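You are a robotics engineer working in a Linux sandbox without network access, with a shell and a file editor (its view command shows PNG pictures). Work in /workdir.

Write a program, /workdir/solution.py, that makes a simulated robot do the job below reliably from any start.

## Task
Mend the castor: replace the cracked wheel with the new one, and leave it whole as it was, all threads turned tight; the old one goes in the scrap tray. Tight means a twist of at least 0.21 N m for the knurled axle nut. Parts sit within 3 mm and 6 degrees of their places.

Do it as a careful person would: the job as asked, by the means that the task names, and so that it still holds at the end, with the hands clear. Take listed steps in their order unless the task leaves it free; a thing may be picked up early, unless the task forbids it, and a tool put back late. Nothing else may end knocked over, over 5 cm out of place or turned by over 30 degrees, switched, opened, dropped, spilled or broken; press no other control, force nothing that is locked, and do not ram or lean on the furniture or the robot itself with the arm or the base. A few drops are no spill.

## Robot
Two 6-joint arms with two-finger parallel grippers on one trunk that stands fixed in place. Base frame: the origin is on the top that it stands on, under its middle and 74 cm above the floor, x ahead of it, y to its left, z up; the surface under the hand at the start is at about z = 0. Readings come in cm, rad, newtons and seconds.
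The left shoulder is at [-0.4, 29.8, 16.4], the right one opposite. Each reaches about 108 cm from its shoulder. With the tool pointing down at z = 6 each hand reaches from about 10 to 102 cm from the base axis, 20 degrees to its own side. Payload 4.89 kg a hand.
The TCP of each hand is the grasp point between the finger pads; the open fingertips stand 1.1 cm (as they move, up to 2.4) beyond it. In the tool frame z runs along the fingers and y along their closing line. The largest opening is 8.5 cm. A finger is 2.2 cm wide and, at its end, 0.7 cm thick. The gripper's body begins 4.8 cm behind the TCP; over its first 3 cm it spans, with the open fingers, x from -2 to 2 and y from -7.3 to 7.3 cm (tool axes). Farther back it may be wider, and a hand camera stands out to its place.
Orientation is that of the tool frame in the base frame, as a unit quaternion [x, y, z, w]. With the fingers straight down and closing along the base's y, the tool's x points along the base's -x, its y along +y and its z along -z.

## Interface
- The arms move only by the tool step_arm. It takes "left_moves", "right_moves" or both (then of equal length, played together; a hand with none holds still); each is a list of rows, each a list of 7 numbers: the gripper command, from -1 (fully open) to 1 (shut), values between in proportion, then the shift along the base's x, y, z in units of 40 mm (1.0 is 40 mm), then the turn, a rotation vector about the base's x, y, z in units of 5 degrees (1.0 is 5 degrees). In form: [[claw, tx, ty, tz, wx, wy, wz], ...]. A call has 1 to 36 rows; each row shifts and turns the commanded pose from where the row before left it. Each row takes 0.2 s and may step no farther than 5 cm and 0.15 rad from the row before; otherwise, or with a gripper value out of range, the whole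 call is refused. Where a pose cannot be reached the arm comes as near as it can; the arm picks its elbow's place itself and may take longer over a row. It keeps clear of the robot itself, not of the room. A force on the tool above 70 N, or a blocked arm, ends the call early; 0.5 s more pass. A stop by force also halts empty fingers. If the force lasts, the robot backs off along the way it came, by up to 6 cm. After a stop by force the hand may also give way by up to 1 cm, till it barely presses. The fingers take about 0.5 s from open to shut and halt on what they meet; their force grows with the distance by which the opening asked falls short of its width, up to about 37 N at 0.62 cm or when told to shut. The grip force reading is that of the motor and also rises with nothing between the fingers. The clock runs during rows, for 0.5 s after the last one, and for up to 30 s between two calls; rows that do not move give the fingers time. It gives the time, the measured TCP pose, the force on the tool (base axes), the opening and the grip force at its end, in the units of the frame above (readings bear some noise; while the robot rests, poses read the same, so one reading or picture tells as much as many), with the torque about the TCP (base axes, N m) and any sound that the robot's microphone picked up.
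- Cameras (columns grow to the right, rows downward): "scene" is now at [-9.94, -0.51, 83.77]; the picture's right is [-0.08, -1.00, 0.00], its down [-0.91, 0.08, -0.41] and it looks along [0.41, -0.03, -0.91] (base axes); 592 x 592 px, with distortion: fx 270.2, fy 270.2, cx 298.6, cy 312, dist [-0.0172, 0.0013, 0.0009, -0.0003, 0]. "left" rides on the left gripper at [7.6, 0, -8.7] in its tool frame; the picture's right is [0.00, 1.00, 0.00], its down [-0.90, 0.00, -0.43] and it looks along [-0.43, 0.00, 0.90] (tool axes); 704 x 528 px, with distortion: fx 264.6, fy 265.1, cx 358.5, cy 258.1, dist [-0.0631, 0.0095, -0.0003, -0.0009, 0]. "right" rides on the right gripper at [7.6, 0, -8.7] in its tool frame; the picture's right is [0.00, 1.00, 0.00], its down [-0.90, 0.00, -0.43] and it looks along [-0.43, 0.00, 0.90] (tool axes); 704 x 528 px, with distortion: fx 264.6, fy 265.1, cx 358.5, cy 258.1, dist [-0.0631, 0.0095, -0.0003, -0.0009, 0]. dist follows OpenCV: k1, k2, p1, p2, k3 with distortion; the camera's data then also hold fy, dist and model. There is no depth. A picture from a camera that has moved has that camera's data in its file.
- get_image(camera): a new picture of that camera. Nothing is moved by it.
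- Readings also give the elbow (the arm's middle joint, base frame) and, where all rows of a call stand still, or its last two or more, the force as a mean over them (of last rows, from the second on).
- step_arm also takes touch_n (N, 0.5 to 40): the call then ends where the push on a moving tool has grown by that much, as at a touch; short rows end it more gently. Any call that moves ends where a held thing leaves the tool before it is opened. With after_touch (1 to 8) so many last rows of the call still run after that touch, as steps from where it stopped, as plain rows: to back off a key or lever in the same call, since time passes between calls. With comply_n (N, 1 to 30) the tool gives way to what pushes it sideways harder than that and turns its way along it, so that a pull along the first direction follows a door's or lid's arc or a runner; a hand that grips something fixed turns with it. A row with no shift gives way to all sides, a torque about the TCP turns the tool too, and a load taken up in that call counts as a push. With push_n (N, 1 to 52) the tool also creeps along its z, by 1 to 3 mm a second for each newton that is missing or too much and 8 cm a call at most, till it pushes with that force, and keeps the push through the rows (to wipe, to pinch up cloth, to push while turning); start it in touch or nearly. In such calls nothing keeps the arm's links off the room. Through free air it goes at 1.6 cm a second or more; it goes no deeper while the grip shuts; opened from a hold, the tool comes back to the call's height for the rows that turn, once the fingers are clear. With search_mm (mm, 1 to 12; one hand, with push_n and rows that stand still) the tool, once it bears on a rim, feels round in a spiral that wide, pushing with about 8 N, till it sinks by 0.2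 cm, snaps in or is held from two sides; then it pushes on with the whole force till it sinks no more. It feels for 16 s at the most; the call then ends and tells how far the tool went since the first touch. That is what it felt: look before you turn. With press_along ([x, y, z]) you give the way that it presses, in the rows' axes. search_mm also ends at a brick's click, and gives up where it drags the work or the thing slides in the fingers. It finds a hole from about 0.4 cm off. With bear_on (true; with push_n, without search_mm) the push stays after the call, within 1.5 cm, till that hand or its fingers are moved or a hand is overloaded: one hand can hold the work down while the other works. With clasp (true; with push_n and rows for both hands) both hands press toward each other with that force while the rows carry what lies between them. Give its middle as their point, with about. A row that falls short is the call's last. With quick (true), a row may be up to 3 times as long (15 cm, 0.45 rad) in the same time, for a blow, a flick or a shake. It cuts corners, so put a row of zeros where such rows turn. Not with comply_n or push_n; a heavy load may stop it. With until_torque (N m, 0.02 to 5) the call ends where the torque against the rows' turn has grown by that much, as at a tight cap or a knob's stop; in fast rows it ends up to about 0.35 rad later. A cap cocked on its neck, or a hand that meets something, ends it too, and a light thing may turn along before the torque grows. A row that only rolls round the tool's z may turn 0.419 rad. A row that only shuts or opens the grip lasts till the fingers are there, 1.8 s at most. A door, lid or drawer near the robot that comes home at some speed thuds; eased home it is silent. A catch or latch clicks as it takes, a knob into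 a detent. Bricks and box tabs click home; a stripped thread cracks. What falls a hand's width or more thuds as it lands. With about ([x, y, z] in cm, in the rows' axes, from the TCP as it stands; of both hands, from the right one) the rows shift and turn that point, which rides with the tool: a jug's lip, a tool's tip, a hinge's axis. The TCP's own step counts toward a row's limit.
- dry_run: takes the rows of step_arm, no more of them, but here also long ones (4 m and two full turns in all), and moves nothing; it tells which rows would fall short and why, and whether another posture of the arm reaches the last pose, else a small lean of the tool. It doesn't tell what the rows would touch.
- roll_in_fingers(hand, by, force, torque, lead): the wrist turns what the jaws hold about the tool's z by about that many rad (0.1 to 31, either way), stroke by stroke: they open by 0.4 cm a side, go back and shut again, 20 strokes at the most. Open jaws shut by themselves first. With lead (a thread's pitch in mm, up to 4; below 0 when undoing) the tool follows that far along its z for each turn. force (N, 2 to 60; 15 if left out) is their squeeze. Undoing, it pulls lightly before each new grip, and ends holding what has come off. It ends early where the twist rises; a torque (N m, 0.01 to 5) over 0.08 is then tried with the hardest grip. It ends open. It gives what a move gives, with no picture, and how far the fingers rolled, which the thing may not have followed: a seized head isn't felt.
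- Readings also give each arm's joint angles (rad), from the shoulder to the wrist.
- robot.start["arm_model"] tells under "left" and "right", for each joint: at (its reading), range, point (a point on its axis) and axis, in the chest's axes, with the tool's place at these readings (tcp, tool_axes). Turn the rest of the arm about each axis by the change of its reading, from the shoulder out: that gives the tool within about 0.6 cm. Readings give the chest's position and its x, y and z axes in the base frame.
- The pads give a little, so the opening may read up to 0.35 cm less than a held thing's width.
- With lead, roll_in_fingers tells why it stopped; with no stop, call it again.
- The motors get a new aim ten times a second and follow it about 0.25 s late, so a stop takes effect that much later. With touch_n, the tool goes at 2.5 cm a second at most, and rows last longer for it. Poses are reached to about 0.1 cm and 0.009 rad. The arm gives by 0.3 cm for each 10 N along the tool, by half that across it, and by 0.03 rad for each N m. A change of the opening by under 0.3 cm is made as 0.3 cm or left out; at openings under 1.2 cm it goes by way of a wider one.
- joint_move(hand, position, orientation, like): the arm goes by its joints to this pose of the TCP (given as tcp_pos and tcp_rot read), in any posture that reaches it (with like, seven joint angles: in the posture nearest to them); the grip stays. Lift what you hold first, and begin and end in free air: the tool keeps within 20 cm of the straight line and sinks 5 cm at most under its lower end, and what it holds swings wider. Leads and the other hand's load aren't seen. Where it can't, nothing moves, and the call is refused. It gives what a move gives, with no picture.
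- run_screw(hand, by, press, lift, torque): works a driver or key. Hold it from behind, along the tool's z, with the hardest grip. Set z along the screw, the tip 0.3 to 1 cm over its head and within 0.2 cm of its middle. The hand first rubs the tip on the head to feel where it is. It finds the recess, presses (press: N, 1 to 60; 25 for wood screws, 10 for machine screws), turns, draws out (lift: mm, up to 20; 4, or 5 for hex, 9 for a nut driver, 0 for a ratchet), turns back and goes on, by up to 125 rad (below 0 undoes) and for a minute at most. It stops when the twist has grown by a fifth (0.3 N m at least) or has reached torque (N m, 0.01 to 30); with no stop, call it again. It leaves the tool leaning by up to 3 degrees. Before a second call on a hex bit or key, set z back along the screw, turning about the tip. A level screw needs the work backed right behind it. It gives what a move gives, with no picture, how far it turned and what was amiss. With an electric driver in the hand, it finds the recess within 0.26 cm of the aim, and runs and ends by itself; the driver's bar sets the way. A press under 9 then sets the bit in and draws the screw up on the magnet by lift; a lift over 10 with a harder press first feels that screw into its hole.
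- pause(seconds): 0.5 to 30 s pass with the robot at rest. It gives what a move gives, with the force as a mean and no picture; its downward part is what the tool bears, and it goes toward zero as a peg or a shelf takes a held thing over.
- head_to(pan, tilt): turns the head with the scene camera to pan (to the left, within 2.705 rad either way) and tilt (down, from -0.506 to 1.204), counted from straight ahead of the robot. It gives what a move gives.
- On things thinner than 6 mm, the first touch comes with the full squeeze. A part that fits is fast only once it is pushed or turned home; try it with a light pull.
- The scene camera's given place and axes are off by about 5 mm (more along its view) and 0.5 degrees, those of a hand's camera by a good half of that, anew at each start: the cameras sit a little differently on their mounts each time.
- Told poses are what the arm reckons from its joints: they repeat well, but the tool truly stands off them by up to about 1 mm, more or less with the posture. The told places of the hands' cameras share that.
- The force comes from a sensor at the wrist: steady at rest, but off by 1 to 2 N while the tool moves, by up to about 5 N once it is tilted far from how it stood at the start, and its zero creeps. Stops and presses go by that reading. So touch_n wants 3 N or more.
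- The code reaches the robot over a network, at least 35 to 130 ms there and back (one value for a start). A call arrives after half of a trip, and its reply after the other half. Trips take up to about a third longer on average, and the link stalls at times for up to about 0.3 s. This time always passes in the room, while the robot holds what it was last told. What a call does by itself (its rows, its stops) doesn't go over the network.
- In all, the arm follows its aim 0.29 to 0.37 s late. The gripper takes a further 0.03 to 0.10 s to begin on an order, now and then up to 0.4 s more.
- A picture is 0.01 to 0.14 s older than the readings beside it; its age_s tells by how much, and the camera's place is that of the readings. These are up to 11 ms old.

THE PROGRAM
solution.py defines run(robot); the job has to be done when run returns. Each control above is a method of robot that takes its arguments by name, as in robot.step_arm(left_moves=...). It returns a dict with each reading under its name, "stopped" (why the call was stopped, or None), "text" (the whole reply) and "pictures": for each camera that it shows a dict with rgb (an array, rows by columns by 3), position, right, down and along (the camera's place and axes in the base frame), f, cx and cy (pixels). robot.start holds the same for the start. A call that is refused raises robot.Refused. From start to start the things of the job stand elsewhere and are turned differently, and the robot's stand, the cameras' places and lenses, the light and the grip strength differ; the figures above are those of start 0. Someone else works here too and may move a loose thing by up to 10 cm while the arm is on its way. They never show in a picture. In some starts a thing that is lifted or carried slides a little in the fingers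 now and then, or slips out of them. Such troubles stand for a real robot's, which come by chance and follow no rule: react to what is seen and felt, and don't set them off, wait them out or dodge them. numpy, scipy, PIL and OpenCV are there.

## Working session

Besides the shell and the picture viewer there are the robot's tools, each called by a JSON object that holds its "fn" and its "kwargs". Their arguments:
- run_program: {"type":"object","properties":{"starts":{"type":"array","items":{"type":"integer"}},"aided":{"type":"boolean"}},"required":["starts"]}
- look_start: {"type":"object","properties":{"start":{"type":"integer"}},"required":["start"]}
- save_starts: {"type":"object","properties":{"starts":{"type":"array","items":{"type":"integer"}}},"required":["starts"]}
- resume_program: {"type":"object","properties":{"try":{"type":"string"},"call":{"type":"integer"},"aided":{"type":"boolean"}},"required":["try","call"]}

Start 0 reads:
t: 0.0
left_tcp_pos: [47.22, 5.07, 36.33]
left_tcp_rot: [0.0, 1.0, 0.0, 0.0]
left_ft_force: [-0.1, 0.4, 0.0]
left_torque: [-0.05, -0.02, -0.01]
left_opening: 8.52
left_grip_force: 0.0
left_joint angles: [0.485, 0.106, 0.0, 1.415, 1.524, 1.571, 0.487]
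left_elbow: [9.7, 39.3, 58.71]
right_tcp_pos: [44.26, -42.9, 32.76]
right_tcp_rot: [0.0, 1.0, 0.001, -0.001]
right_ft_force: [0.2, 0.2, -0.1]
right_torque: [-0.03, 0.03, 0.0]
right_opening: 8.52
right_grip_force: 0.1
right_joint angles: [-0.382, -0.319, 0.0, 1.883, 1.564, 1.569, -0.382]
right_elbow: [-6.1, -36.41, 56.8]
chest position: [0.02, 0.0, 16.41]
chest axes: [[1.0, 0.0, 0.0], [0.0, 1.0, 0.0], [0.0, 0.0, 1.0]]
head pan, tilt: [-0.082, 1.152]
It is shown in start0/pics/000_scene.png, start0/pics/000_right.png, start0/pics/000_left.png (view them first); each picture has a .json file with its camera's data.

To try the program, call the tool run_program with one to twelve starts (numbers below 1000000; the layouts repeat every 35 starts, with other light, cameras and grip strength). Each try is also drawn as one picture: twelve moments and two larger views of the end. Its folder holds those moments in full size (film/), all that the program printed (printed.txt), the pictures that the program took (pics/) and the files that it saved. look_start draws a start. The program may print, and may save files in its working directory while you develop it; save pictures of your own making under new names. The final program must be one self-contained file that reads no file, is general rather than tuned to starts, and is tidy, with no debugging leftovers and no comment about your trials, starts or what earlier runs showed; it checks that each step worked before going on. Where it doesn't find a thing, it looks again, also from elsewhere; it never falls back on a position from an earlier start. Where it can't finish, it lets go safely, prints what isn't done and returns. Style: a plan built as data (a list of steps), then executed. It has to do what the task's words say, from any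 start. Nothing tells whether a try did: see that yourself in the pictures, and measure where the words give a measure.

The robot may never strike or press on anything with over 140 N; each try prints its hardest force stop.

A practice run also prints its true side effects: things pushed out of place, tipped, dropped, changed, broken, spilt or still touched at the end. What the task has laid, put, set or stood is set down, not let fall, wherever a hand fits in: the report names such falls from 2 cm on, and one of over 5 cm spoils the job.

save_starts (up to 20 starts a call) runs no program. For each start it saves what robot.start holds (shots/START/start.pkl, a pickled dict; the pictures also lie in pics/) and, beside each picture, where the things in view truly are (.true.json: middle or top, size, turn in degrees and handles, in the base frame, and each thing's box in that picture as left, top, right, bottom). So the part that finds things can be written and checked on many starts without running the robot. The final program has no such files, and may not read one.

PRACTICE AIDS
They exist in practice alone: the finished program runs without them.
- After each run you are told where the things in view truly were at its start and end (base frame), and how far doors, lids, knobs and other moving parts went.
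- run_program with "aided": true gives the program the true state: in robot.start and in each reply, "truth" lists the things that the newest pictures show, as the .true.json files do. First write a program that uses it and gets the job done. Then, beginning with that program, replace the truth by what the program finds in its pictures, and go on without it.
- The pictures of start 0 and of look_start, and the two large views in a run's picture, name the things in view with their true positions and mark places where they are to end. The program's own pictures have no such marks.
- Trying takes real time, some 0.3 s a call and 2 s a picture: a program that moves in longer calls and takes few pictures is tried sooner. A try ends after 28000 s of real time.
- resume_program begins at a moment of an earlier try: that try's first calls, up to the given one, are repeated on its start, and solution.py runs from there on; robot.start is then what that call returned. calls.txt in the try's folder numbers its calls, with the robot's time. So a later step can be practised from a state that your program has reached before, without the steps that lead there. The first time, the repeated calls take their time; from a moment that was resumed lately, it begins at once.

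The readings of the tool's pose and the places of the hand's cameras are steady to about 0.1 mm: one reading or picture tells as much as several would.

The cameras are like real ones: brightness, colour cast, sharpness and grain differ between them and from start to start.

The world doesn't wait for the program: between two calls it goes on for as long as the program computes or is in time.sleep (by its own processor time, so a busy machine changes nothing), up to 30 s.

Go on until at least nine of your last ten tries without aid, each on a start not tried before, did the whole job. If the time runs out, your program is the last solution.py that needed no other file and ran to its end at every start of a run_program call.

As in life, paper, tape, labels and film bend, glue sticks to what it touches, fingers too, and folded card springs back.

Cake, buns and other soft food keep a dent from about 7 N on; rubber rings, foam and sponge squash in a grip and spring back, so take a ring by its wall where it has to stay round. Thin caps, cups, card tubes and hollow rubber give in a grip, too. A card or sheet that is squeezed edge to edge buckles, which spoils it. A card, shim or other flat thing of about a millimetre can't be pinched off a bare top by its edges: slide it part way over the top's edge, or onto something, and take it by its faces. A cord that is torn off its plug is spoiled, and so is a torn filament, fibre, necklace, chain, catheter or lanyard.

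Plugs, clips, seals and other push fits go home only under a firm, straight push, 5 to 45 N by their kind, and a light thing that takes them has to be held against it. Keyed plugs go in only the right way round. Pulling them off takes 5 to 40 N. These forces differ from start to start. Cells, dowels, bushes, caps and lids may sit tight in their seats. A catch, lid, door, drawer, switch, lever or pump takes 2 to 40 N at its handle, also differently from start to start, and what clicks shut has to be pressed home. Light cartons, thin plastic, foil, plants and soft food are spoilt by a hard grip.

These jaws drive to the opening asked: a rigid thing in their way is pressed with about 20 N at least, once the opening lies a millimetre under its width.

```bash
cd /workdir; ls -laR . | head -50; cat start0/pics/*.json; nproc; python3 -V
```

```text
.:
total 16
drwxr-xr-x  4 agent agent 4096 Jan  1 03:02 .
drwxr-xr-x 22 root  root  4096 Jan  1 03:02 ..
drwxr-xr-x  2 agent agent 4096 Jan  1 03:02 pics
drwxr-xr-x  3 agent agent 4096 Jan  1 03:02 start0

./pics:
total 8
drwxr-xr-x 2 agent agent 4096 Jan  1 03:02 .
drwxr-xr-x 4 agent agent 4096 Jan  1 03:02 ..

./start0:
total 12
drwxr-xr-x 3 agent agent 4096 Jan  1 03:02 .
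drwxr-xr-x 4 agent agent 4096 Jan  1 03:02 ..
drwxr-xr-x 2 agent agent 4096 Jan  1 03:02 pics

./start0/pics:
total 1568
drwxr-xr-x 2 agent agent   4096 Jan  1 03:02 .
drwxr-xr-x 3 agent agent   4096 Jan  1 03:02 ..
-rw-r--r-- 1 agent agent    271 Jan  1  1970 000_left.json
-rw-r--r-- 1 agent agent 537577 Jan  1  1970 000_left.png
-rw-r--r-- 1 agent agent    273 Jan  1  1970 000_right.json
-rw-r--r-- 1 agent agent 527739 Jan  1  1970 000_right.png
-rw-r--r-- 1 agent agent    275 Jan  1  1970 000_scene.json
-rw-r--r-- 1 agent agent 512792 Jan  1  1970 000_scene.png
{"position": [39.58, 5.06, 44.96], "right": [-0.0002, 1.0, 0.0007], "down": [0.9026, -0.0002, 0.4307], "along": [0.4307, 0.0007, -0.9026], "f": 264.6, "cx": 358.5, "cy": 258.1, "fy": 265.1, "dist": [-0.0631, 0.0095, -0.0003, -0.0009, 0], "model": "radial", "age_s": 0.03}{"position": [36.67, -42.82, 41.39], "right": [0.0009, 1.0, 0.0039], "down": [0.9032, -0.0025, 0.4293], "along": [0.4293, 0.0031, -0.9032], "f": 264.6, "cx": 358.5, "cy": 258.1, "fy": 265.1, "dist": [-0.0631, 0.0095, -0.0003, -0.0009, 0], "model": "radial", "age_s": 0.033}{"position": [-9.94, -0.51, 83.77], "right": [-0.0827, -0.9966, 0.0], "down": [-0.9105, 0.0756, -0.4066], "along": [0.4052, -0.0336, -0.9136], "f": 270.2, "cx": 298.6, "cy": 312.0, "fy": 270.2, "dist": [-0.0172, 0.0013, 0.0009, -0.0003, 0], "model": "radial", "age_s": 0.018}2
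Python 3.13.15
```

View /workdir/start0/pics/000_scene.png

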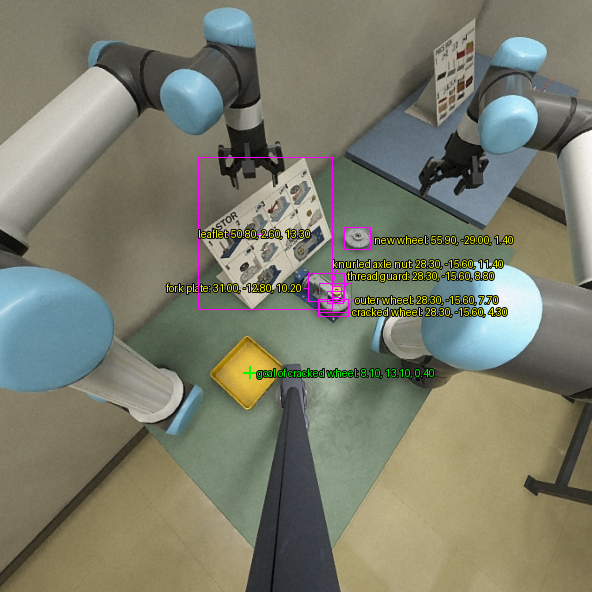

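View /workdir/start0/pics/000_left.png

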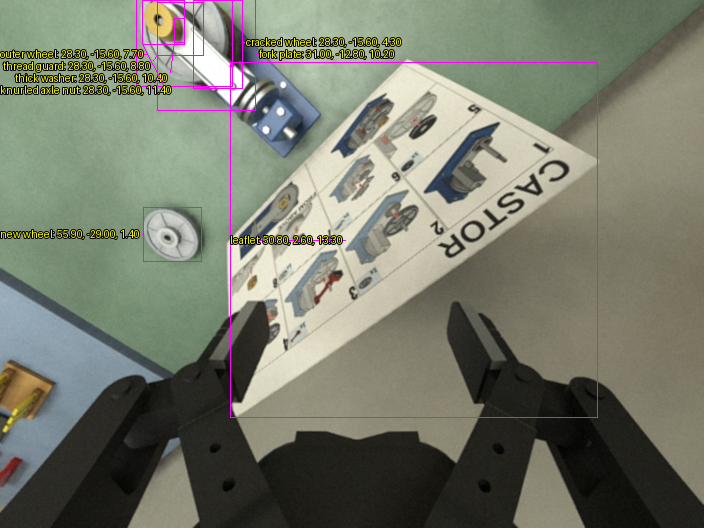

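View /workdir/start0/pics/000_right.png

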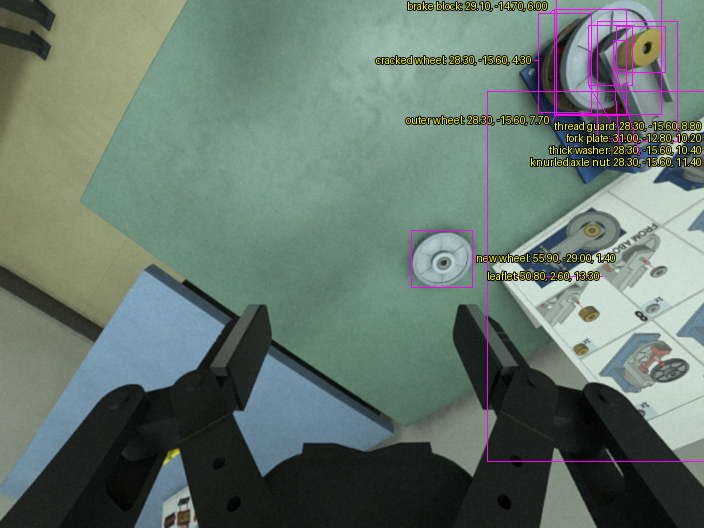

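{"fn": "save_starts", "kwargs": {"starts": [0,1,2,3,4,5,6,7,8,9,10,11,12,13,14,15,16,17,18,19]}}

```text
shots/0: start.pkl, pics/000_scene.true.json, pics/000_right.true.json, pics/000_left.true.json
shots/1: start.pkl, pics/000_scene.true.json, pics/000_right.true.json, pics/000_left.true.json
shots/2: start.pkl, pics/000_scene.true.json, pics/000_right.true.json, pics/000_left.true.json
shots/3: start.pkl, pics/000_scene.true.json, pics/000_right.true.json, pics/000_left.true.json
shots/4: start.pkl, pics/000_scene.true.json, pics/000_right.true.json, pics/000_left.true.json
shots/5: start.pkl, pics/000_scene.true.json, pics/000_right.true.json, pics/000_left.true.json
shots/6: start.pkl, pics/000_scene.true.json, pics/000_right.true.json, pics/000_left.true.json
shots/7: start.pkl, pics/000_scene.true.json, pics/000_right.true.json, pics/000_left.true.json
shots/8: start.pkl, pics/000_scene.true.json, pics/000_right.true.json, pics/000_left.true.json
shots/9: start.pkl, pics/000_scene.true.json, pics/000_right.true.json, pics/000_left.true.json
start 10: the simulator could not run this start; take another
shots/11: start.pkl, pics/000_scene.true.json, pics/000_right.true.json, pics/000_left.true.json
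shots/12: start.pkl, pics/000_scene.true.json, pics/000_right.true.json, pics/000_left.true.json
shots/13: start.pkl, pics/000_scene.true.json, pics/000_right.true.json, pics/000_left.true.json
shots/14: start.pkl, pics/000_scene.true.json, pics/000_right.true.json, pics/000_left.true.json
shots/15: start.pkl, pics/000_scene.true.json, pics/000_right.true.json, pics/000_left.true.json
shots/16: start.pkl, pics/000_scene.true.json, pics/000_right.true.json, pics/000_left.true.json
shots/17: start.pkl, pics/000_scene.true.json, pics/000_right.true.json, pics/000_left.true.json
shots/18: start.pkl, pics/000_scene.true.json, pics/000_right.true.json, pics/000_left.true.json
shots/19: start.pkl, pics/000_scene.true.json, pics/000_right.true.json, pics/000_left.true.json
```

```bash
cd /workdir; ls -R shots | head -30; for f in shots/0/pics/*.true.json; do echo $f; cat $f; echo; done
```

```text
shots:
0
1
11
12
13
14
15
16
17
18
19
2
3
4
5
6
7
8
9

shots/0:
pics
start.pkl

shots/0/pics:
000_left.json
000_left.png
000_left.true.json
000_right.json
shots/0/pics/000_left.true.json
{"time_s": 0.0, "things": [{"name": "new wheel", "centre": [55.9, -29.0, 1.4], "size": [10.0, 10.0, 2.8], "yaw": -50.0, "tilt": 0, "foot_top_z": [0.0, 2.8], "box": [143, 207, 201, 261]}, {"name": "brake block", "centre": [29.1, -14.7, 6.0], "size": [4.2, 11.5, 2.0], "yaw": -45.0, "tilt": 0, "foot_top_z": [4.9, 7.0]}, {"name": "outer wheel", "centre": [28.3, -15.6, 7.7], "size": [10.0, 10.0, 2.8], "yaw": -45.0, "tilt": 0, "foot_top_z": [6.2, 9.1], "box": [136, -24, 232, 86]}, {"name": "thread guard", "centre": [28.3, -15.6, 8.8], "size": [4.8, 4.6, 1.0], "yaw": -45.0, "tilt": 0, "foot_top_z": [8.3, 9.3], "box": [157, 2, 203, 55]}, {"name": "fork plate", "centre": [31.0, -12.8, 10.2], "size": [3.6, 11.3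, 1.6], "yaw": -45.0, "tilt": 0, "foot_top_z": [9.4, 11.0], "box": [157, -5, 255, 110]}, {"name": "thick washer", "centre": [28.3, -15.6, 10.4], "size": [2.7, 2.6, 0.5], "yaw": -45.0, "tilt": 0, "foot_top_z": [10.1, 10.6], "box": [174, 18, 184, 42]}, {"name": "knurled axle nut", "centre": [28.3, -15.6, 11.4], "size": [3.0, 2.9, 1.6], "yaw": -45.0, "tilt": 0, "foot_top_z": [10.6, 12.2], "box": [142, 0, 184, 44]}, {"name": "cracked wheel", "centre": [28.3, -15.6, 4.3], "size": [10.0, 10.0, 2.8], "yaw": -45.0, "tilt": 0, "foot_top_z": [2.9, 5.7], "box": [193, 0, 242, 88]}, {"name": "scrap tray", "top": [8.1, 13.1, 0.4], "size": [15.2, 15.2], "yaw": -45.0}, {"name": "leaflet", "centre": [50.8, 2.6, 13.3], "size": [42.0, 19.3, 26.5], "yaw": -48.0, "tilt": 0, "foot_top_z": [0.0, 26.5], "box": [230, 62, 597, 417]}]}
shots/0/pics/000_right.true.json
{"time_s": 0.0, "things": [{"name": "new wheel", "centre": [55.9, -29.0, 1.4], "size": [10.0, 10.0, 2.8], "yaw": -50.0, "tilt": 0, "foot_top_z": [0.0, 2.8], "box": [411, 230, 472, 287]}, {"name": "brake block", "centre": [29.1, -14.7, 6.0], "size": [4.2, 11.5, 2.0], "yaw": -45.0, "tilt": 0, "foot_top_z": [4.9, 7.0], "box": [554, 9, 626, 115]}, {"name": "outer wheel", "centre": [28.3, -15.6, 7.7], "size": [10.0, 10.0, 2.8], "yaw": -45.0, "tilt": 0, "foot_top_z": [6.2, 9.1], "box": [556, -4, 661, 114]}, {"name": "thread guard", "centre": [28.3, -15.6, 8.8], "size": [4.8, 4.6, 1.0], "yaw": -45.0, "tilt": 0, "foot_top_z": [8.3, 9.3], "box": [588, 25, 632, 85]}, {"name": "fork plate", "centre": [31.0, -12.8, 10.2], "size": [3.6, 11.3, 1.6], "yaw": -45.0, "tilt": 0, "foot_top_z": [9.4, 11.0], "box": [597, 21, 677, 141]}, {"name": "thick washer", "centre": [28.3, -15.6, 10.4], "size": [2.7, 2.6, 0.5], "yaw": -45.0, "tilt": 0, "foot_top_z":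 [10.1, 10.6], "box": [613, 40, 626, 69]}, {"name": "knurled axle nut", "centre": [28.3, -15.6, 11.4], "size": [3.0, 2.9, 1.6], "yaw": -45.0, "tilt": 0, "foot_top_z": [10.6, 12.2], "box": [616, 26, 665, 72]}, {"name": "cracked wheel", "centre": [28.3, -15.6, 4.3], "size": [10.0, 10.0, 2.8], "yaw": -45.0, "tilt": 0, "foot_top_z": [2.9, 5.7], "box": [538, 13, 591, 112]}, {"name": "scrap tray", "top": [8.1, 13.1, 0.4], "size": [15.2, 15.2], "yaw": -45.0}, {"name": "leaflet", "centre": [50.8, 2.6, 13.3], "size": [42.0, 19.3, 26.5], "yaw": -48.0, "tilt": 0, "foot_top_z": [0.0, 26.5], "box": [487, 91, 724, 461]}]}
shots/0/pics/000_scene.true.json
{"time_s": 0.0, "things": [{"name": "new wheel", "centre": [55.9, -29.0, 1.4], "size": [10.0, 10.0, 2.8], "yaw": -50.0, "tilt": 0, "foot_top_z": [0.0, 2.8], "box": [344, 227, 370, 249]}, {"name": "brake block", "centre": [29.1, -14.7, 6.0], "size": [4.2, 11.5, 2.0], "yaw": -45.0, "tilt": 0, "foot_top_z": [4.9, 7.0]}, {"name": "outer wheel", "centre": [28.3, -15.6, 7.7], "size": [10.0, 10.0, 2.8], "yaw": -45.0, "tilt": 0, "foot_top_z": [6.2, 9.1], "box": [319, 283, 351, 312]}, {"name": "thread guard", "centre": [28.3, -15.6, 8.8], "size": [4.8, 4.6, 1.0], "yaw": -45.0, "tilt": 0, "foot_top_z": [8.3, 9.3], "box": [327, 291, 343, 303]}, {"name": "fork plate", "centre": [31.0, -12.8, 10.2], "size": [3.6, 11.3, 1.6], "yaw": -45.0, "tilt": 0, "foot_top_z": [9.4, 11.0], "box": [308, 273, 344, 301]}, {"name": "thick washer", "centre": [28.3, -15.6, 10.4], "size": [2.7, 2.6, 0.5], "yaw": -45.0, "tilt": 0, "foot_top_z": [10.1, 10.6]}, {"name": "knurled axle nut", "centre": [28.3, -15.6, 11.4], "size": [3.0, 2.9, 1.6], "yaw": -45.0, "tilt": 0, "foot_top_z": [10.6, 12.2], "box": [332, 286, 341, 297]}, {"name": "cracked wheel", "centre": [28.3, -15.6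, 4.3], "size": [10.0, 10.0, 2.8], "yaw": -45.0, "tilt": 0, "foot_top_z": [2.9, 5.7], "box": [318, 299, 348, 316]}, {"name": "scrap tray", "top": [8.1, 13.1, 0.4], "size": [15.2, 15.2], "yaw": -45.0}, {"name": "leaflet", "centre": [50.8, 2.6, 13.3], "size": [42.0, 19.3, 26.5], "yaw": -48.0, "tilt": 0, "foot_top_z": [0.0, 26.5], "box": [198, 157, 332, 309]}]}
```

{"fn": "save_starts", "kwargs": {"starts": [20,21,22,23,24,25,26,27,28,29,30,31,32,33,34,45]}}

```text
shots/20: start.pkl, pics/000_scene.true.json, pics/000_right.true.json, pics/000_left.true.json
shots/21: start.pkl, pics/000_scene.true.json, pics/000_right.true.json, pics/000_left.true.json
shots/22: start.pkl, pics/000_scene.true.json, pics/000_right.true.json, pics/000_left.true.json
shots/23: start.pkl, pics/000_scene.true.json, pics/000_right.true.json, pics/000_left.true.json
shots/24: start.pkl, pics/000_scene.true.json, pics/000_right.true.json, pics/000_left.true.json
shots/25: start.pkl, pics/000_scene.true.json, pics/000_right.true.json, pics/000_left.true.json
shots/26: start.pkl, pics/000_scene.true.json, pics/000_right.true.json, pics/000_left.true.json
shots/27: start.pkl, pics/000_scene.true.json, pics/000_right.true.json, pics/000_left.true.json
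shots/28: start.pkl, pics/000_scene.true.json, pics/000_right.true.json, pics/000_left.true.json
shots/29: start.pkl, pics/000_scene.true.json, pics/000_right.true.json, pics/000_left.true.json
shots/30: start.pkl, pics/000_scene.true.json, pics/000_right.true.json, pics/000_left.true.json
shots/31: start.pkl, pics/000_scene.true.json, pics/000_right.true.json, pics/000_left.true.json
shots/32: start.pkl, pics/000_scene.true.json, pics/000_right.true.json, pics/000_left.true.json
shots/33: start.pkl, pics/000_scene.true.json, pics/000_right.true.json, pics/000_left.true.json
shots/34: start.pkl, pics/000_scene.true.json, pics/000_right.true.json, pics/000_left.true.json
start 45: the simulator could not run this start; take another
```

```bash
cd /workdir; cat > summ.py <<'E'
import json,pickle,glob,os
for s in sorted(int(x) for x in os.listdir('shots')):
    d=pickle.load(open(f'shots/{s}/start.pkl','rb'))
    T={}
    for c in ['scene','left','right']:
        for t in json.load(open(f'shots/{s}/pics/000_{c}.true.json'))['things']:
            T[t['name']]=t
    print('---',s,d['left_tcp_pos'],d['right_tcp_pos'],d['head pan, tilt'] if 'head pan, tilt' in d else '')
    for n,t in T.items():
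        print('    ',n,t.get('centre',t.get('top')),t['size'],t['yaw'],t.get('foot_top_z'))
E
python3 summ.py | head -150; python3 -c "
import pickle
d=pickle.load(open('/workdir/shots/0/start.pkl','rb'))
for k,v in d.items():
    if k!='pictures': print(k,':',v)
print({k:{a:(b if a!='rgb' else b.shape) for a,b in v.items()} for k,v in d['pictures'].items()})
"
```

```text
--- 0 [47.22, 5.07, 36.33] [44.26, -42.9, 32.76] [-0.082, 1.152]
     new wheel [55.9, -29.0, 1.4] [10.0, 10.0, 2.8] -50.0 [0.0, 2.8]
     brake block [29.1, -14.7, 6.0] [4.2, 11.5, 2.0] -45.0 [4.9, 7.0]
     outer wheel [28.3, -15.6, 7.7] [10.0, 10.0, 2.8] -45.0 [6.2, 9.1]
     thread guard [28.3, -15.6, 8.8] [4.8, 4.6, 1.0] -45.0 [8.3, 9.3]
     fork plate [31.0, -12.8, 10.2] [3.6, 11.3, 1.6] -45.0 [9.4, 11.0]
     thick washer [28.3, -15.6, 10.4] [2.7, 2.6, 0.5] -45.0 [10.1, 10.6]
     knurled axle nut [28.3, -15.6, 11.4] [3.0, 2.9, 1.6] -45.0 [10.6, 12.2]
     cracked wheel [28.3, -15.6, 4.3] [10.0, 10.0, 2.8] -45.0 [2.9, 5.7]
     scrap tray [8.1, 13.1, 0.4] [15.2, 15.2] -45.0 None
     leaflet [50.8, 2.6, 13.3] [42.0, 19.3, 26.5] -48.0 [0.0, 26.5]
--- 1 [38.82, 1.49, 37.31] [53.33, -52.7, 36.78] [-0.035, 1.133]
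     new wheel [61.9, -32.1, 1.4] [10.0, 10.0, 2.8] -77.0 [0.0, 2.8]
     brake block [29.1, -14.7, 6.0] [4.2, 11.5, 2.0] -45.0 [4.9, 7.0]
     outer wheel [28.3, -15.6, 7.7] [10.0, 10.0, 2.8] -45.0 [6.2, 9.1]
     thread guard [28.3, -15.6, 8.8] [4.8, 4.6, 1.0] -45.0 [8.3, 9.3]
     fork plate [31.0, -12.8, 10.2] [3.6, 11.3, 1.6] -45.0 [9.4, 11.0]
     knurled axle nut [28.3, -15.6, 11.4] [3.0, 2.9, 1.6] -45.0 [10.6, 12.2]
     cracked wheel [28.3, -15.6, 4.3] [10.0, 10.0, 2.8] -45.0 [2.9, 5.7]
     scrap tray [8.1, 13.1, 0.4] [15.2, 15.2] -45.0 None
     leaflet [52.7, 2.7, 13.3] [42.0, 19.3, 26.5] -49.0 [0.0, 26.5]
--- 2 [47.21, 5.05, 38.46] [46.87, -49.1, 40.22] [-0.14, 1.161]
     new wheel [48.7, -30.1, 1.4] [10.0, 10.0, 2.8] -4.0 [0.0, 2.8]
     brake block [29.1, -14.7, 6.0] [4.2, 11.5, 2.0] -45.0 [4.9, 7.0]
     outer wheel [28.3, -15.6, 7.7] [10.0, 10.0, 2.8] -45.0 [6.2, 9.1]
     thread guard [28.3, -15.6, 8.8] [4.8, 4.6, 1.0] -45.0 [8.3, 9.3]
     fork plate [31.0, -12.8, 10.2] [3.6, 11.3, 1.6] -45.0 [9.4, 11.0]
     thick washer [28.3, -15.6, 10.4] [2.7, 2.6, 0.5] -45.0 [10.1, 10.6]
     knurled axle nut [28.3, -15.6, 11.4] [3.0, 2.9, 1.6] -45.0 [10.6, 12.2]
     cracked wheel [28.3, -15.6, 4.3] [10.0, 10.0, 2.8] -45.0 [2.9, 5.7]
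     scrap tray [8.1, 13.1, 0.4] [15.2, 15.2] -45.0 None
     leaflet [56.2, -1.6, 13.3] [42.0, 19.3, 26.5] -42.0 [0.0, 26.5]
--- 3 [47.25, 4.72, 31.92] [45.53, -32.74, 39.59] [-0.058, 1.19]
     new wheel [44.2, -13.0, 1.4] [10.0, 10.0, 2.8] -147.0 [0.0, 2.8]
     brake block [29.1, -14.7, 6.0] [4.2, 11.5, 2.0] -45.0 [4.9, 7.0]
     outer wheel [28.3, -15.6, 7.7] [10.0, 10.0, 2.8] -45.0 [6.2, 9.1]
     thread guard [28.3, -15.6, 8.8] [4.8, 4.6, 1.0] -45.0 [8.3, 9.3]
     fork plate [31.0, -12.8, 10.2] [3.6, 11.3, 1.6] -45.0 [9.4, 11.0]
     thick washer [28.3, -15.6, 10.4] [2.7, 2.6, 0.5] -45.0 [10.1, 10.6]
     knurled axle nut [28.3, -15.6, 11.4] [3.0, 2.9, 1.6] -45.0 [10.6, 12.2]
     cracked wheel [28.3, -15.6, 4.3] [10.0, 10.0, 2.8] -45.0 [2.9, 5.7]
     scrap tray [8.1, 13.1, 0.4] [15.2, 15.2] -45.0 None
     leaflet [50.5, 8.3, 13.3] [42.0, 19.3, 26.5] -44.0 [0.0, 26.5]
--- 4 [47.42, 2.29, 32.83] [51.34, -28.19, 32.87] [-0.093, 1.192]
     new wheel [42.9, -27.9, 1.4] [10.0, 10.0, 2.8] 2.0 [0.0, 2.8]
     brake block [29.1, -14.7, 6.0] [4.2, 11.5, 2.0] -45.0 [4.9, 7.0]
     outer wheel [28.3, -15.6, 7.7] [10.0, 10.0, 2.8] -45.0 [6.2, 9.1]
     thread guard [28.3, -15.6, 8.8] [4.8, 4.6, 1.0] -45.0 [8.3, 9.3]
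     fork plate [31.0, -12.8, 10.2] [3.6, 11.3, 1.6] -45.0 [9.4, 11.0]
     thick washer [28.3, -15.6, 10.4] [2.7, 2.6, 0.5] -45.0 [10.1, 10.6]
     knurled axle nut [28.3, -15.6, 11.4] [3.0, 2.9, 1.6] -45.0 [10.6, 12.2]
     cracked wheel [28.3, -15.6, 4.3] [10.0, 10.0, 2.8] -45.0 [2.9, 5.7]
     scrap tray [8.1, 13.1, 0.4] [15.2, 15.2] -45.0 None
     leaflet [50.1, 8.3, 13.3] [42.0, 19.3, 26.5] -46.0 [0.0, 26.5]
--- 5 [56.06, -2.18, 32.94] [49.18, -45.44, 37.05] [-0.15, 1.162]
     new wheel [35.8, -27.1, 1.4] [10.0, 10.0, 2.8] -167.0 [0.0, 2.8]
     brake block [29.1, -14.7, 6.0] [4.2, 11.5, 2.0] -45.0 [4.9, 7.0]
     outer wheel [28.3, -15.6, 7.7] [10.0, 10.0, 2.8] -45.0 [6.2, 9.1]
     thread guard [28.3, -15.6, 8.8] [4.8, 4.6, 1.0] -45.0 [8.3, 9.3]
     fork plate [31.0, -12.8, 10.2] [3.6, 11.3, 1.6] -45.0 [9.4, 11.0]
     thick washer [28.3, -15.6, 10.4] [2.7, 2.6, 0.5] -45.0 [10.1, 10.6]
     knurled axle nut [28.3, -15.6, 11.4] [3.0, 2.9, 1.6] -45.0 [10.6, 12.2]
     cracked wheel [28.3, -15.6, 4.3] [10.0, 10.0, 2.8] -45.0 [2.9, 5.7]
     scrap tray [8.1, 13.1, 0.4] [15.2, 15.2] -45.0 None
     leaflet [50.0, 4.9, 13.3] [42.0, 19.3, 26.5] -50.0 [0.0, 26.5]
--- 6 [47.46, 0.08, 30.87] [45.7, -53.51, 36.23] [-0.195, 1.208]
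     new wheel [37.9, -40.5, 1.4] [10.0, 10.0, 2.8] 106.0 [0.0, 2.8]
     brake block [29.1, -14.7, 6.0] [4.2, 11.5, 2.0] -45.0 [4.9, 7.0]
     outer wheel [28.3, -15.6, 7.7] [10.0, 10.0, 2.8] -45.0 [6.2, 9.1]
     thread guard [28.3, -15.6, 8.8] [4.8, 4.6, 1.0] -45.0 [8.3, 9.3]
     fork plate [31.0, -12.8, 10.2] [3.6, 11.3, 1.6] -45.0 [9.4, 11.0]
     thick washer [28.3, -15.6, 10.4] [2.7, 2.6, 0.5] -45.0 [10.1, 10.6]
     knurled axle nut [28.3, -15.6, 11.4] [3.0, 2.9, 1.6] -45.0 [10.6, 12.2]
     cracked wheel [28.3, -15.6, 4.3] [10.0, 10.0, 2.8] -45.0 [2.9, 5.7]
     scrap tray [8.1, 13.1, 0.4] [15.2, 15.2] -45.0 None
     leaflet [53.8, -1.8, 13.3] [42.0, 19.3, 26.5] -56.0 [0.0, 26.5]
--- 7 [54.23, 54.82, 33.16] [38.7, 4.02, 36.32] [0.298, 1.072]
     new wheel [17.4, 4.3, 1.4] [10.0, 10.0, 2.8] 24.0 [0.0, 2.8]
     outer wheel [26.9, 14.1, 7.7] [10.0, 10.0, 2.8] -135.0 [6.2, 9.1]
     thread guard [26.9, 14.1, 8.8] [4.8, 4.6, 1.0] -135.0 [8.3, 9.3]
     fork plate [29.6, 11.4, 10.2] [3.6, 11.3, 1.6] -135.0 [9.4, 11.0]
     knurled axle nut [26.9, 14.1, 11.4] [3.0, 2.9, 1.6] -135.0 [10.6, 12.2]
     cracked wheel [26.9, 14.1, 4.3] [10.0, 10.0, 2.8] -135.0 [2.9, 5.7]
     scrap tray [55.5, 34.3, 2.0] [16.0, 16.0, 4.0] -135.0 [0.0, 4.0]
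     leaflet [52.8, -3.7, 13.3] [42.0, 19.3, 26.5] -138.0 [0.0, 26.5]
--- 8 [47.22, 5.44, 40.71] [53.59, -58.51, 34.15] [-0.012, 1.201]
     new wheel [53.0, -21.5, 1.4] [10.0, 10.0, 2.8] 7.0 [0.0, 2.8]
     brake block [29.1, -14.7, 6.0] [4.2, 11.5, 2.0] -45.0 [4.9, 7.0]
     outer wheel [28.3, -15.6, 7.7] [10.0, 10.0, 2.8] -45.0 [6.2, 9.1]
     thread guard [28.3, -15.6, 8.8] [4.8, 4.6, 1.0] -45.0 [8.3, 9.3]
     fork plate [31.0, -12.8, 10.2] [3.6, 11.3, 1.6] -45.0 [9.4, 11.0]
     knurled axle nut [28.3, -15.6, 11.4] [3.0, 2.9, 1.6] -45.0 [10.6, 12.2]
     cracked wheel [28.3, -15.6, 4.3] [10.0, 10.0, 2.8] -45.0 [2.9, 5.7]
     scrap tray [8.1, 13.1, 0.4] [15.2, 15.2] -45.0 None
     leaflet [51.5, 7.7, 13.3] [42.0, 19.3, 26.5] -45.0 [0.0, 26.5]
--- 9 [56.14, -1.55, 33.06] [41.7, -37.63, 40.11] [0.023, 1.182]
     new wheel [48.1, -19.2, 1.4] [10.0, 10.0, 2.8] -50.0 [0.0, 2.8]
     brake block [29.1, -14.7, 6.0] [4.2, 11.5, 2.0] -45.0 [4.9, 7.0]
     outer wheel [28.3, -15.6, 7.7] [10.0, 10.0, 2.8] -45.0 [6.2, 9.1]
     thread guard [28.3, -15.6, 8.8] [4.8, 4.6, 1.0] -45.0 [8.3, 9.3]
     fork plate [31.0, -12.8, 10.2] [3.6, 11.3, 1.6] -45.0 [9.4, 11.0]
     knurled axle nut [28.3, -15.6, 11.4] [3.0, 2.9, 1.6] -45.0 [10.6, 12.2]
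     cracked wheel [28.3, -15.6, 4.3] [10.0, 10.0, 2.8] -45.0 [2.9, 5.7]
     scrap tray [8.1, 13.1, 0.4] [15.2, 15.2] -45.0 None
     leaflet [50.7, 7.7, 13.3] [42.0, 19.3, 26.5] -44.0 [0.0, 26.5]
--- 11 [47.44, 0.98, 32.47] [53.16, -44.17, 37.1] [0.01, 1.203]
     new wheel [40.6, -25.4, 1.4] [10.0, 10.0, 2.8] -113.0 [0.0, 2.8]
     brake block [29.1, -14.7, 6.0] [4.2, 11.5, 2.0] -45.0 [4.9, 7.0]
     outer wheel [28.3, -15.6, 7.7] [10.0, 10.0, 2.8] -45.0 [6.2, 9.1]
     thread guard [28.3, -15.6, 8.8] [4.8, 4.6, 1.0] -45.0 [8.3, 9.3]
     fork plate [31.0, -12.8, 10.2] [3.6, 11.3, 1.6] -45.0 [9.4, 11.0]
     thick washer [28.3, -15.6, 10.4] [2.7, 2.6, 0.5] -45.0 [10.1, 10.6]
     knurled axle nut [28.3, -15.6, 11.4] [3.0, 2.9, 1.6] -45.0 [10.6, 12.2]
     cracked wheel [28.3, -15.6, 4.3] [10.0, 10.0, 2.8] -45.0 [2.9, 5.7]
     scrap tray [8.1, 13.1, 0.4] [15.2, 15.2] -45.0 None
     leaflet [51.5, 7.7, 13.3] [42.0, 19.3, 26.5] -45.0 [0.0, 26.5]
--- 12 [47.12, 5.8, 33.59] [51.34, -28.18, 33.6] [-0.052, 1.201]
     new wheel [43.6, -23.3, 1.4] [10.0, 10.0, 2.8] -105.0 [0.0, 2.8]
     brake block [29.1, -14.7, 6.0] [4.2, 11.5, 2.0] -45.0 [4.9, 7.0]
     outer wheel [28.3, -15.6, 7.7] [10.0, 10.0, 2.8] -45.0 [6.2, 9.1]
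     thread guard [28.3, -15.6, 8.8] [4.8, 4.6, 1.0] -45.0 [8.3, 9.3]
     fork plate [31.0, -12.8, 10.2] [3.6, 11.3, 1.6] -45.0 [9.4, 11.0]
     thick washer [28.3, -15.6, 10.4] [2.7, 2.6, 0.5] -45.0 [10.1, 10.6]
     knurled axle nut [28.3, -15.6, 11.4] [3.0, 2.9, 1.6] -45.0 [10.6, 12.2]
     cracked wheel [28.3, -15.6, 4.3] [10.0, 10.0, 2.8] -45.0 [2.9, 5.7]
     scrap tray [8.1, 13.1, 0.4] [15.2, 15.2] -45.0 None
     leaflet [48.7, 7.0, 13.3] [42.0, 19.3, 26.5] -44.0 [0.0, 26.5]
--- 13 [38.84, -0.44, 37.52] [49.57, -48.25, 36.27] [0.007, 1.192]
     new wheel [44.3, -23.8, 1.4] [10.0, 10.0, 2.8] -38.0 [0.0, 2.8]
     brake block [29.1, -14.7, 6.0] [4.2, 11.5, 2.0] -45.0 [4.9, 7.0]
     outer wheel [28.3, -15.6, 7.7] [10.0, 10.0, 2.8] -45.0 [6.2, 9.1]
     thread guard [28.3, -15.6, 8.8] [4.8, 4.6, 1.0] -45.0 [8.3, 9.3]
     fork plate [31.0, -12.8, 10.2] [3.6, 11.3, 1.6] -45.0 [9.4, 11.0]
     thick washer [28.3, -15.6, 10.4] [2.7, 2.6, 0.5] -45.0 [10.1, 10.6]
     knurled axle nut [28.3, -15.6, 11.4] [3.0, 2.9, 1.6] -45.0 [10.6, 12.2]
     cracked wheel [28.3, -15.6, 4.3] [10.0, 10.0, 2.8] -45.0 [2.9, 5.7]
     scrap tray [8.1, 13.1, 0.4] [15.2, 15.2] -45.0 None
     leaflet [53.0, 2.5, 13.3] [42.0, 19.3, 26.5] -48.0 [0.0, 26.5]
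--- 14 [56.01, 53.83, 39.51] [38.83, -0.87, 36.46] [0.276, 1.105]
     new wheel [19.0, 2.4, 1.4] [10.0, 10.0, 2.8] 76.0 [0.0, 2.8]
     brake block [27.7, 13.3, 6.0] [4.2, 11.5, 2.0] -135.0 [4.9, 7.0]
     outer wheel [26.9, 14.1, 7.7] [10.0, 10.0, 2.8] -135.0 [6.2, 9.1]
     thread guard [26.9, 14.1, 8.8] [4.8, 4.6, 1.0] -135.0 [8.3, 9.3]
     fork plate [29.6, 11.4, 10.2] [3.6, 11.3, 1.6] -135.0 [9.4, 11.0]
     knurled axle nut [26.9, 14.1, 11.4] [3.0, 2.9, 1.6] -135.0 [10.6, 12.2]
     cracked wheel [26.9, 14.1, 4.3] [10.0, 10.0, 2.8] -135.0 [2.9, 5.7]
     scrap tray [55.5, 34.3, 2.0] [16.0, 16.0, 4.0] -135.0 [0.0, 4.0]
     leaflet [51.8, -1.9, 13.3] [42.0, 19.3, 26.5] -135.0 [0.0, 26.5]
--- 15 [38.8, 1.69, 36.62] [47.64, -42.55, 32.76] [0.051, 1.201]
     new wheel [43.6, -19.7, 1.4] [10.0, 10.0, 2.8] 69.0 [0.0, 2.8]
stopped : None
text : t: 0.0
left_tcp_pos: [47.22, 5.07, 36.33]
left_tcp_rot: [0.0, 1.0, 0.0, 0.0]
left_ft_force: [-0.1, 0.4, 0.0]
left_torque: [-0.05, -0.02, -0.01]
left_opening: 8.52
left_grip_force: 0.0
left_joint angles: [0.485, 0.106, 0.0, 1.415, 1.524, 1.571, 0.487]
left_elbow: [9.7, 39.3, 58.71]
right_tcp_pos: [44.26, -42.9, 32.76]
right_tcp_rot: [0.0, 1.0, 0.001, -0.001]
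right_ft_force: [0.2, 0.2, -0.1]
right_torque: [-0.03, 0.03, 0.0]
right_opening: 8.52
right_grip_force: 0.1
right_joint angles: [-0.382, -0.319, 0.0, 1.883, 1.564, 1.569, -0.382]
right_elbow: [-6.1, -36.41, 56.8]
chest position: [0.02, 0.0, 16.41]
chest axes: [[1.0, 0.0, 0.0], [0.0, 1.0, 0.0], [0.0, 0.0, 1.0]]
head pan, tilt: [-0.082, 1.152]
t : 0.0
left_tcp_pos : [47.22, 5.07, 36.33]
left_tcp_rot : [0.0, 1.0, 0.0, 0.0]
left_ft_force : [-0.1, 0.4, 0.0]
left_torque : [-0.05, -0.02, -0.01]
left_opening : 8.52
left_grip_force : 0.0
left_joint angles : [0.485, 0.106, 0.0, 1.415, 1.524, 1.571, 0.487]
left_elbow : [9.7, 39.3, 58.71]
right_tcp_pos : [44.26, -42.9, 32.76]
right_tcp_rot : [0.0, 1.0, 0.001, -0.001]
right_ft_force : [0.2, 0.2, -0.1]
right_torque : [-0.03, 0.03, 0.0]
right_opening : 8.52
right_grip_force : 0.1
right_joint angles : [-0.382, -0.319, 0.0, 1.883, 1.564, 1.569, -0.382]
right_elbow : [-6.1, -36.41, 56.8]
chest position : [0.02, 0.0, 16.41]
chest axes : [[1.0, 0.0, 0.0], [0.0, 1.0, 0.0], [0.0, 0.0, 1.0]]
head pan, tilt : [-0.082, 1.152]
arm_model : {'left': {'at': [0.48607, 0.10681, 0.00017, 1.41599, 1.52315, 1.57027, 0.48642], 'range': [[-2.96706, 2.96706], [-1.65806, 1.95477], [0.0, 0.0], [0.03491, 2.86234], [-1.15192, 4.76475], [-2.96706, 2.96706], [-3.05433, 3.05433]], 'point': [[6.0, 42.0, 0.0], [-0.45, 29.8, 0.0], [-0.45, 29.8, 0.0], [9.68, 39.26, 42.26], [44.3, 20.97, 44.14], [38.37, 9.74, 44.14], [47.21, 5.07, 34.14]], 'axis': [[0.0, 0.0, -1.0], [0.4671, 0.8842, 0.0], [0.0, 0.0, 0.0], [0.4671, 0.8842, 0.0], [-0.4671, -0.8842, 0.0], [0.8842, -0.4671, 0.0004], [-0.0001, 0.0007, 1.0]], 'slides': [False, False, False, False, False, False, False], 'tcp': [47.21, 5.06, 19.94], 'tool_axes': [[-1.0, -0.0005, -0.0001], [-0.0005, 1.0, -0.0007], [0.0001, -0.0007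, -1.0]]}, 'right': {'at': [-0.3824, -0.3187, 0.0, 1.88391, 1.56312, 1.56905, -0.3817], 'range': [[-2.96706, 2.96706], [-1.65806, 1.95477], [0.0, 0.0], [0.03491, 2.86234], [-1.15192, 4.76475], [-2.96706, 2.96706], [-3.05433, 3.05433]], 'point': [[6.0, -42.0, 0.0], [11.15, -29.2, 0.0], [11.15, -29.2, 0.0], [-6.09, -36.38, 40.36], [30.28, -51.01, 40.58], [35.02, -39.22, 40.58], [44.28, -42.93, 30.56]], 'axis': [[0.0, 0.0, 1.0], [0.3731, 0.9278, 0.0], [0.0, 0.0, 0.0], [0.3731, 0.9278, 0.0], [-0.3731, -0.9278, 0.0], [-0.9278, 0.3731, 0.0023], [-0.0014, 0.0025, -1.0]], 'slides': [False, False, False, False, False, False, False], 'tcp': [44.26, -42.9, 16.35], 'tool_axes': [[-1.0, 0.0006, 0.0014], [0.0006, 1.0, 0.0025], [-0.0014, 0.0025, -1.0]]}}
{'scene': {'position': array([-9.94, -0.51, 83.77]), 'right': array([-0.0827, -0.9966,  0.    ]), 'down': array([-0.9105,  0.0756, -0.4066]), 'along': array([ 0.4052, -0.0336, -0.9136]), 'f': 270.2, 'cx': 298.6, 'cy': 312.0, 'fy': 270.2, 'dist': array([-0.0172,  0.0013,  0.0009, -0.0003,  0.    ]), 'model': 'radial', 'age_s': 0.018, 'rgb': (592, 592, 3)}, 'right': {'position': array([ 36.67, -42.82,  41.39]), 'right': array([9.0e-04, 1.0e+00, 3.9e-03]), 'down': array([ 0.9032, -0.0025,  0.4293]), 'along': array([ 0.4293,  0.0031, -0.9032]), 'f': 264.6, 'cx': 358.5, 'cy': 258.1, 'fy': 265.1, 'dist': array([-0.0631,  0.0095, -0.0003, -0.0009,  0.    ]), 'model': 'radial', 'age_s': 0.033, 'rgb': (528, 704, 3)}, 'left': {'position': array([39.58,  5.06, 44.96]), 'right': array([-2.e-04,  1.e+00,  7.e-04]), 'down': array([ 9.026e-01, -2.000e-04,  4.307e-01]), 'along': array([ 4.307e-01,  7.000e-04, -9.026e-01]), 'f': 264.6, 'cx': 358.5, 'cy': 258.1, 'fy': 265.1, 'dist': array([-0.0631,  0.0095, -0.0003, -0.0009,  0.    ]), 'model': 'radial',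 'age_s': 0.03, 'rgb': (528, 704, 3)}}Traceback (most recent call last):
  File "/workdir/summ.py", line 10, in <module>
    print('    ',n,t.get('centre',t.get('top')),t['size'],t['yaw'],t.get('foot_top_z'))
    ~~~~~^^^^^^^^^^^^^^^^^^^^^^^^^^^^^^^^^^^^^^^^^^^^^^^^^^^^^^^^^^^^^^^^^^^^^^^^^^^^^^
BrokenPipeError: [Errno 32] Broken pipe
```

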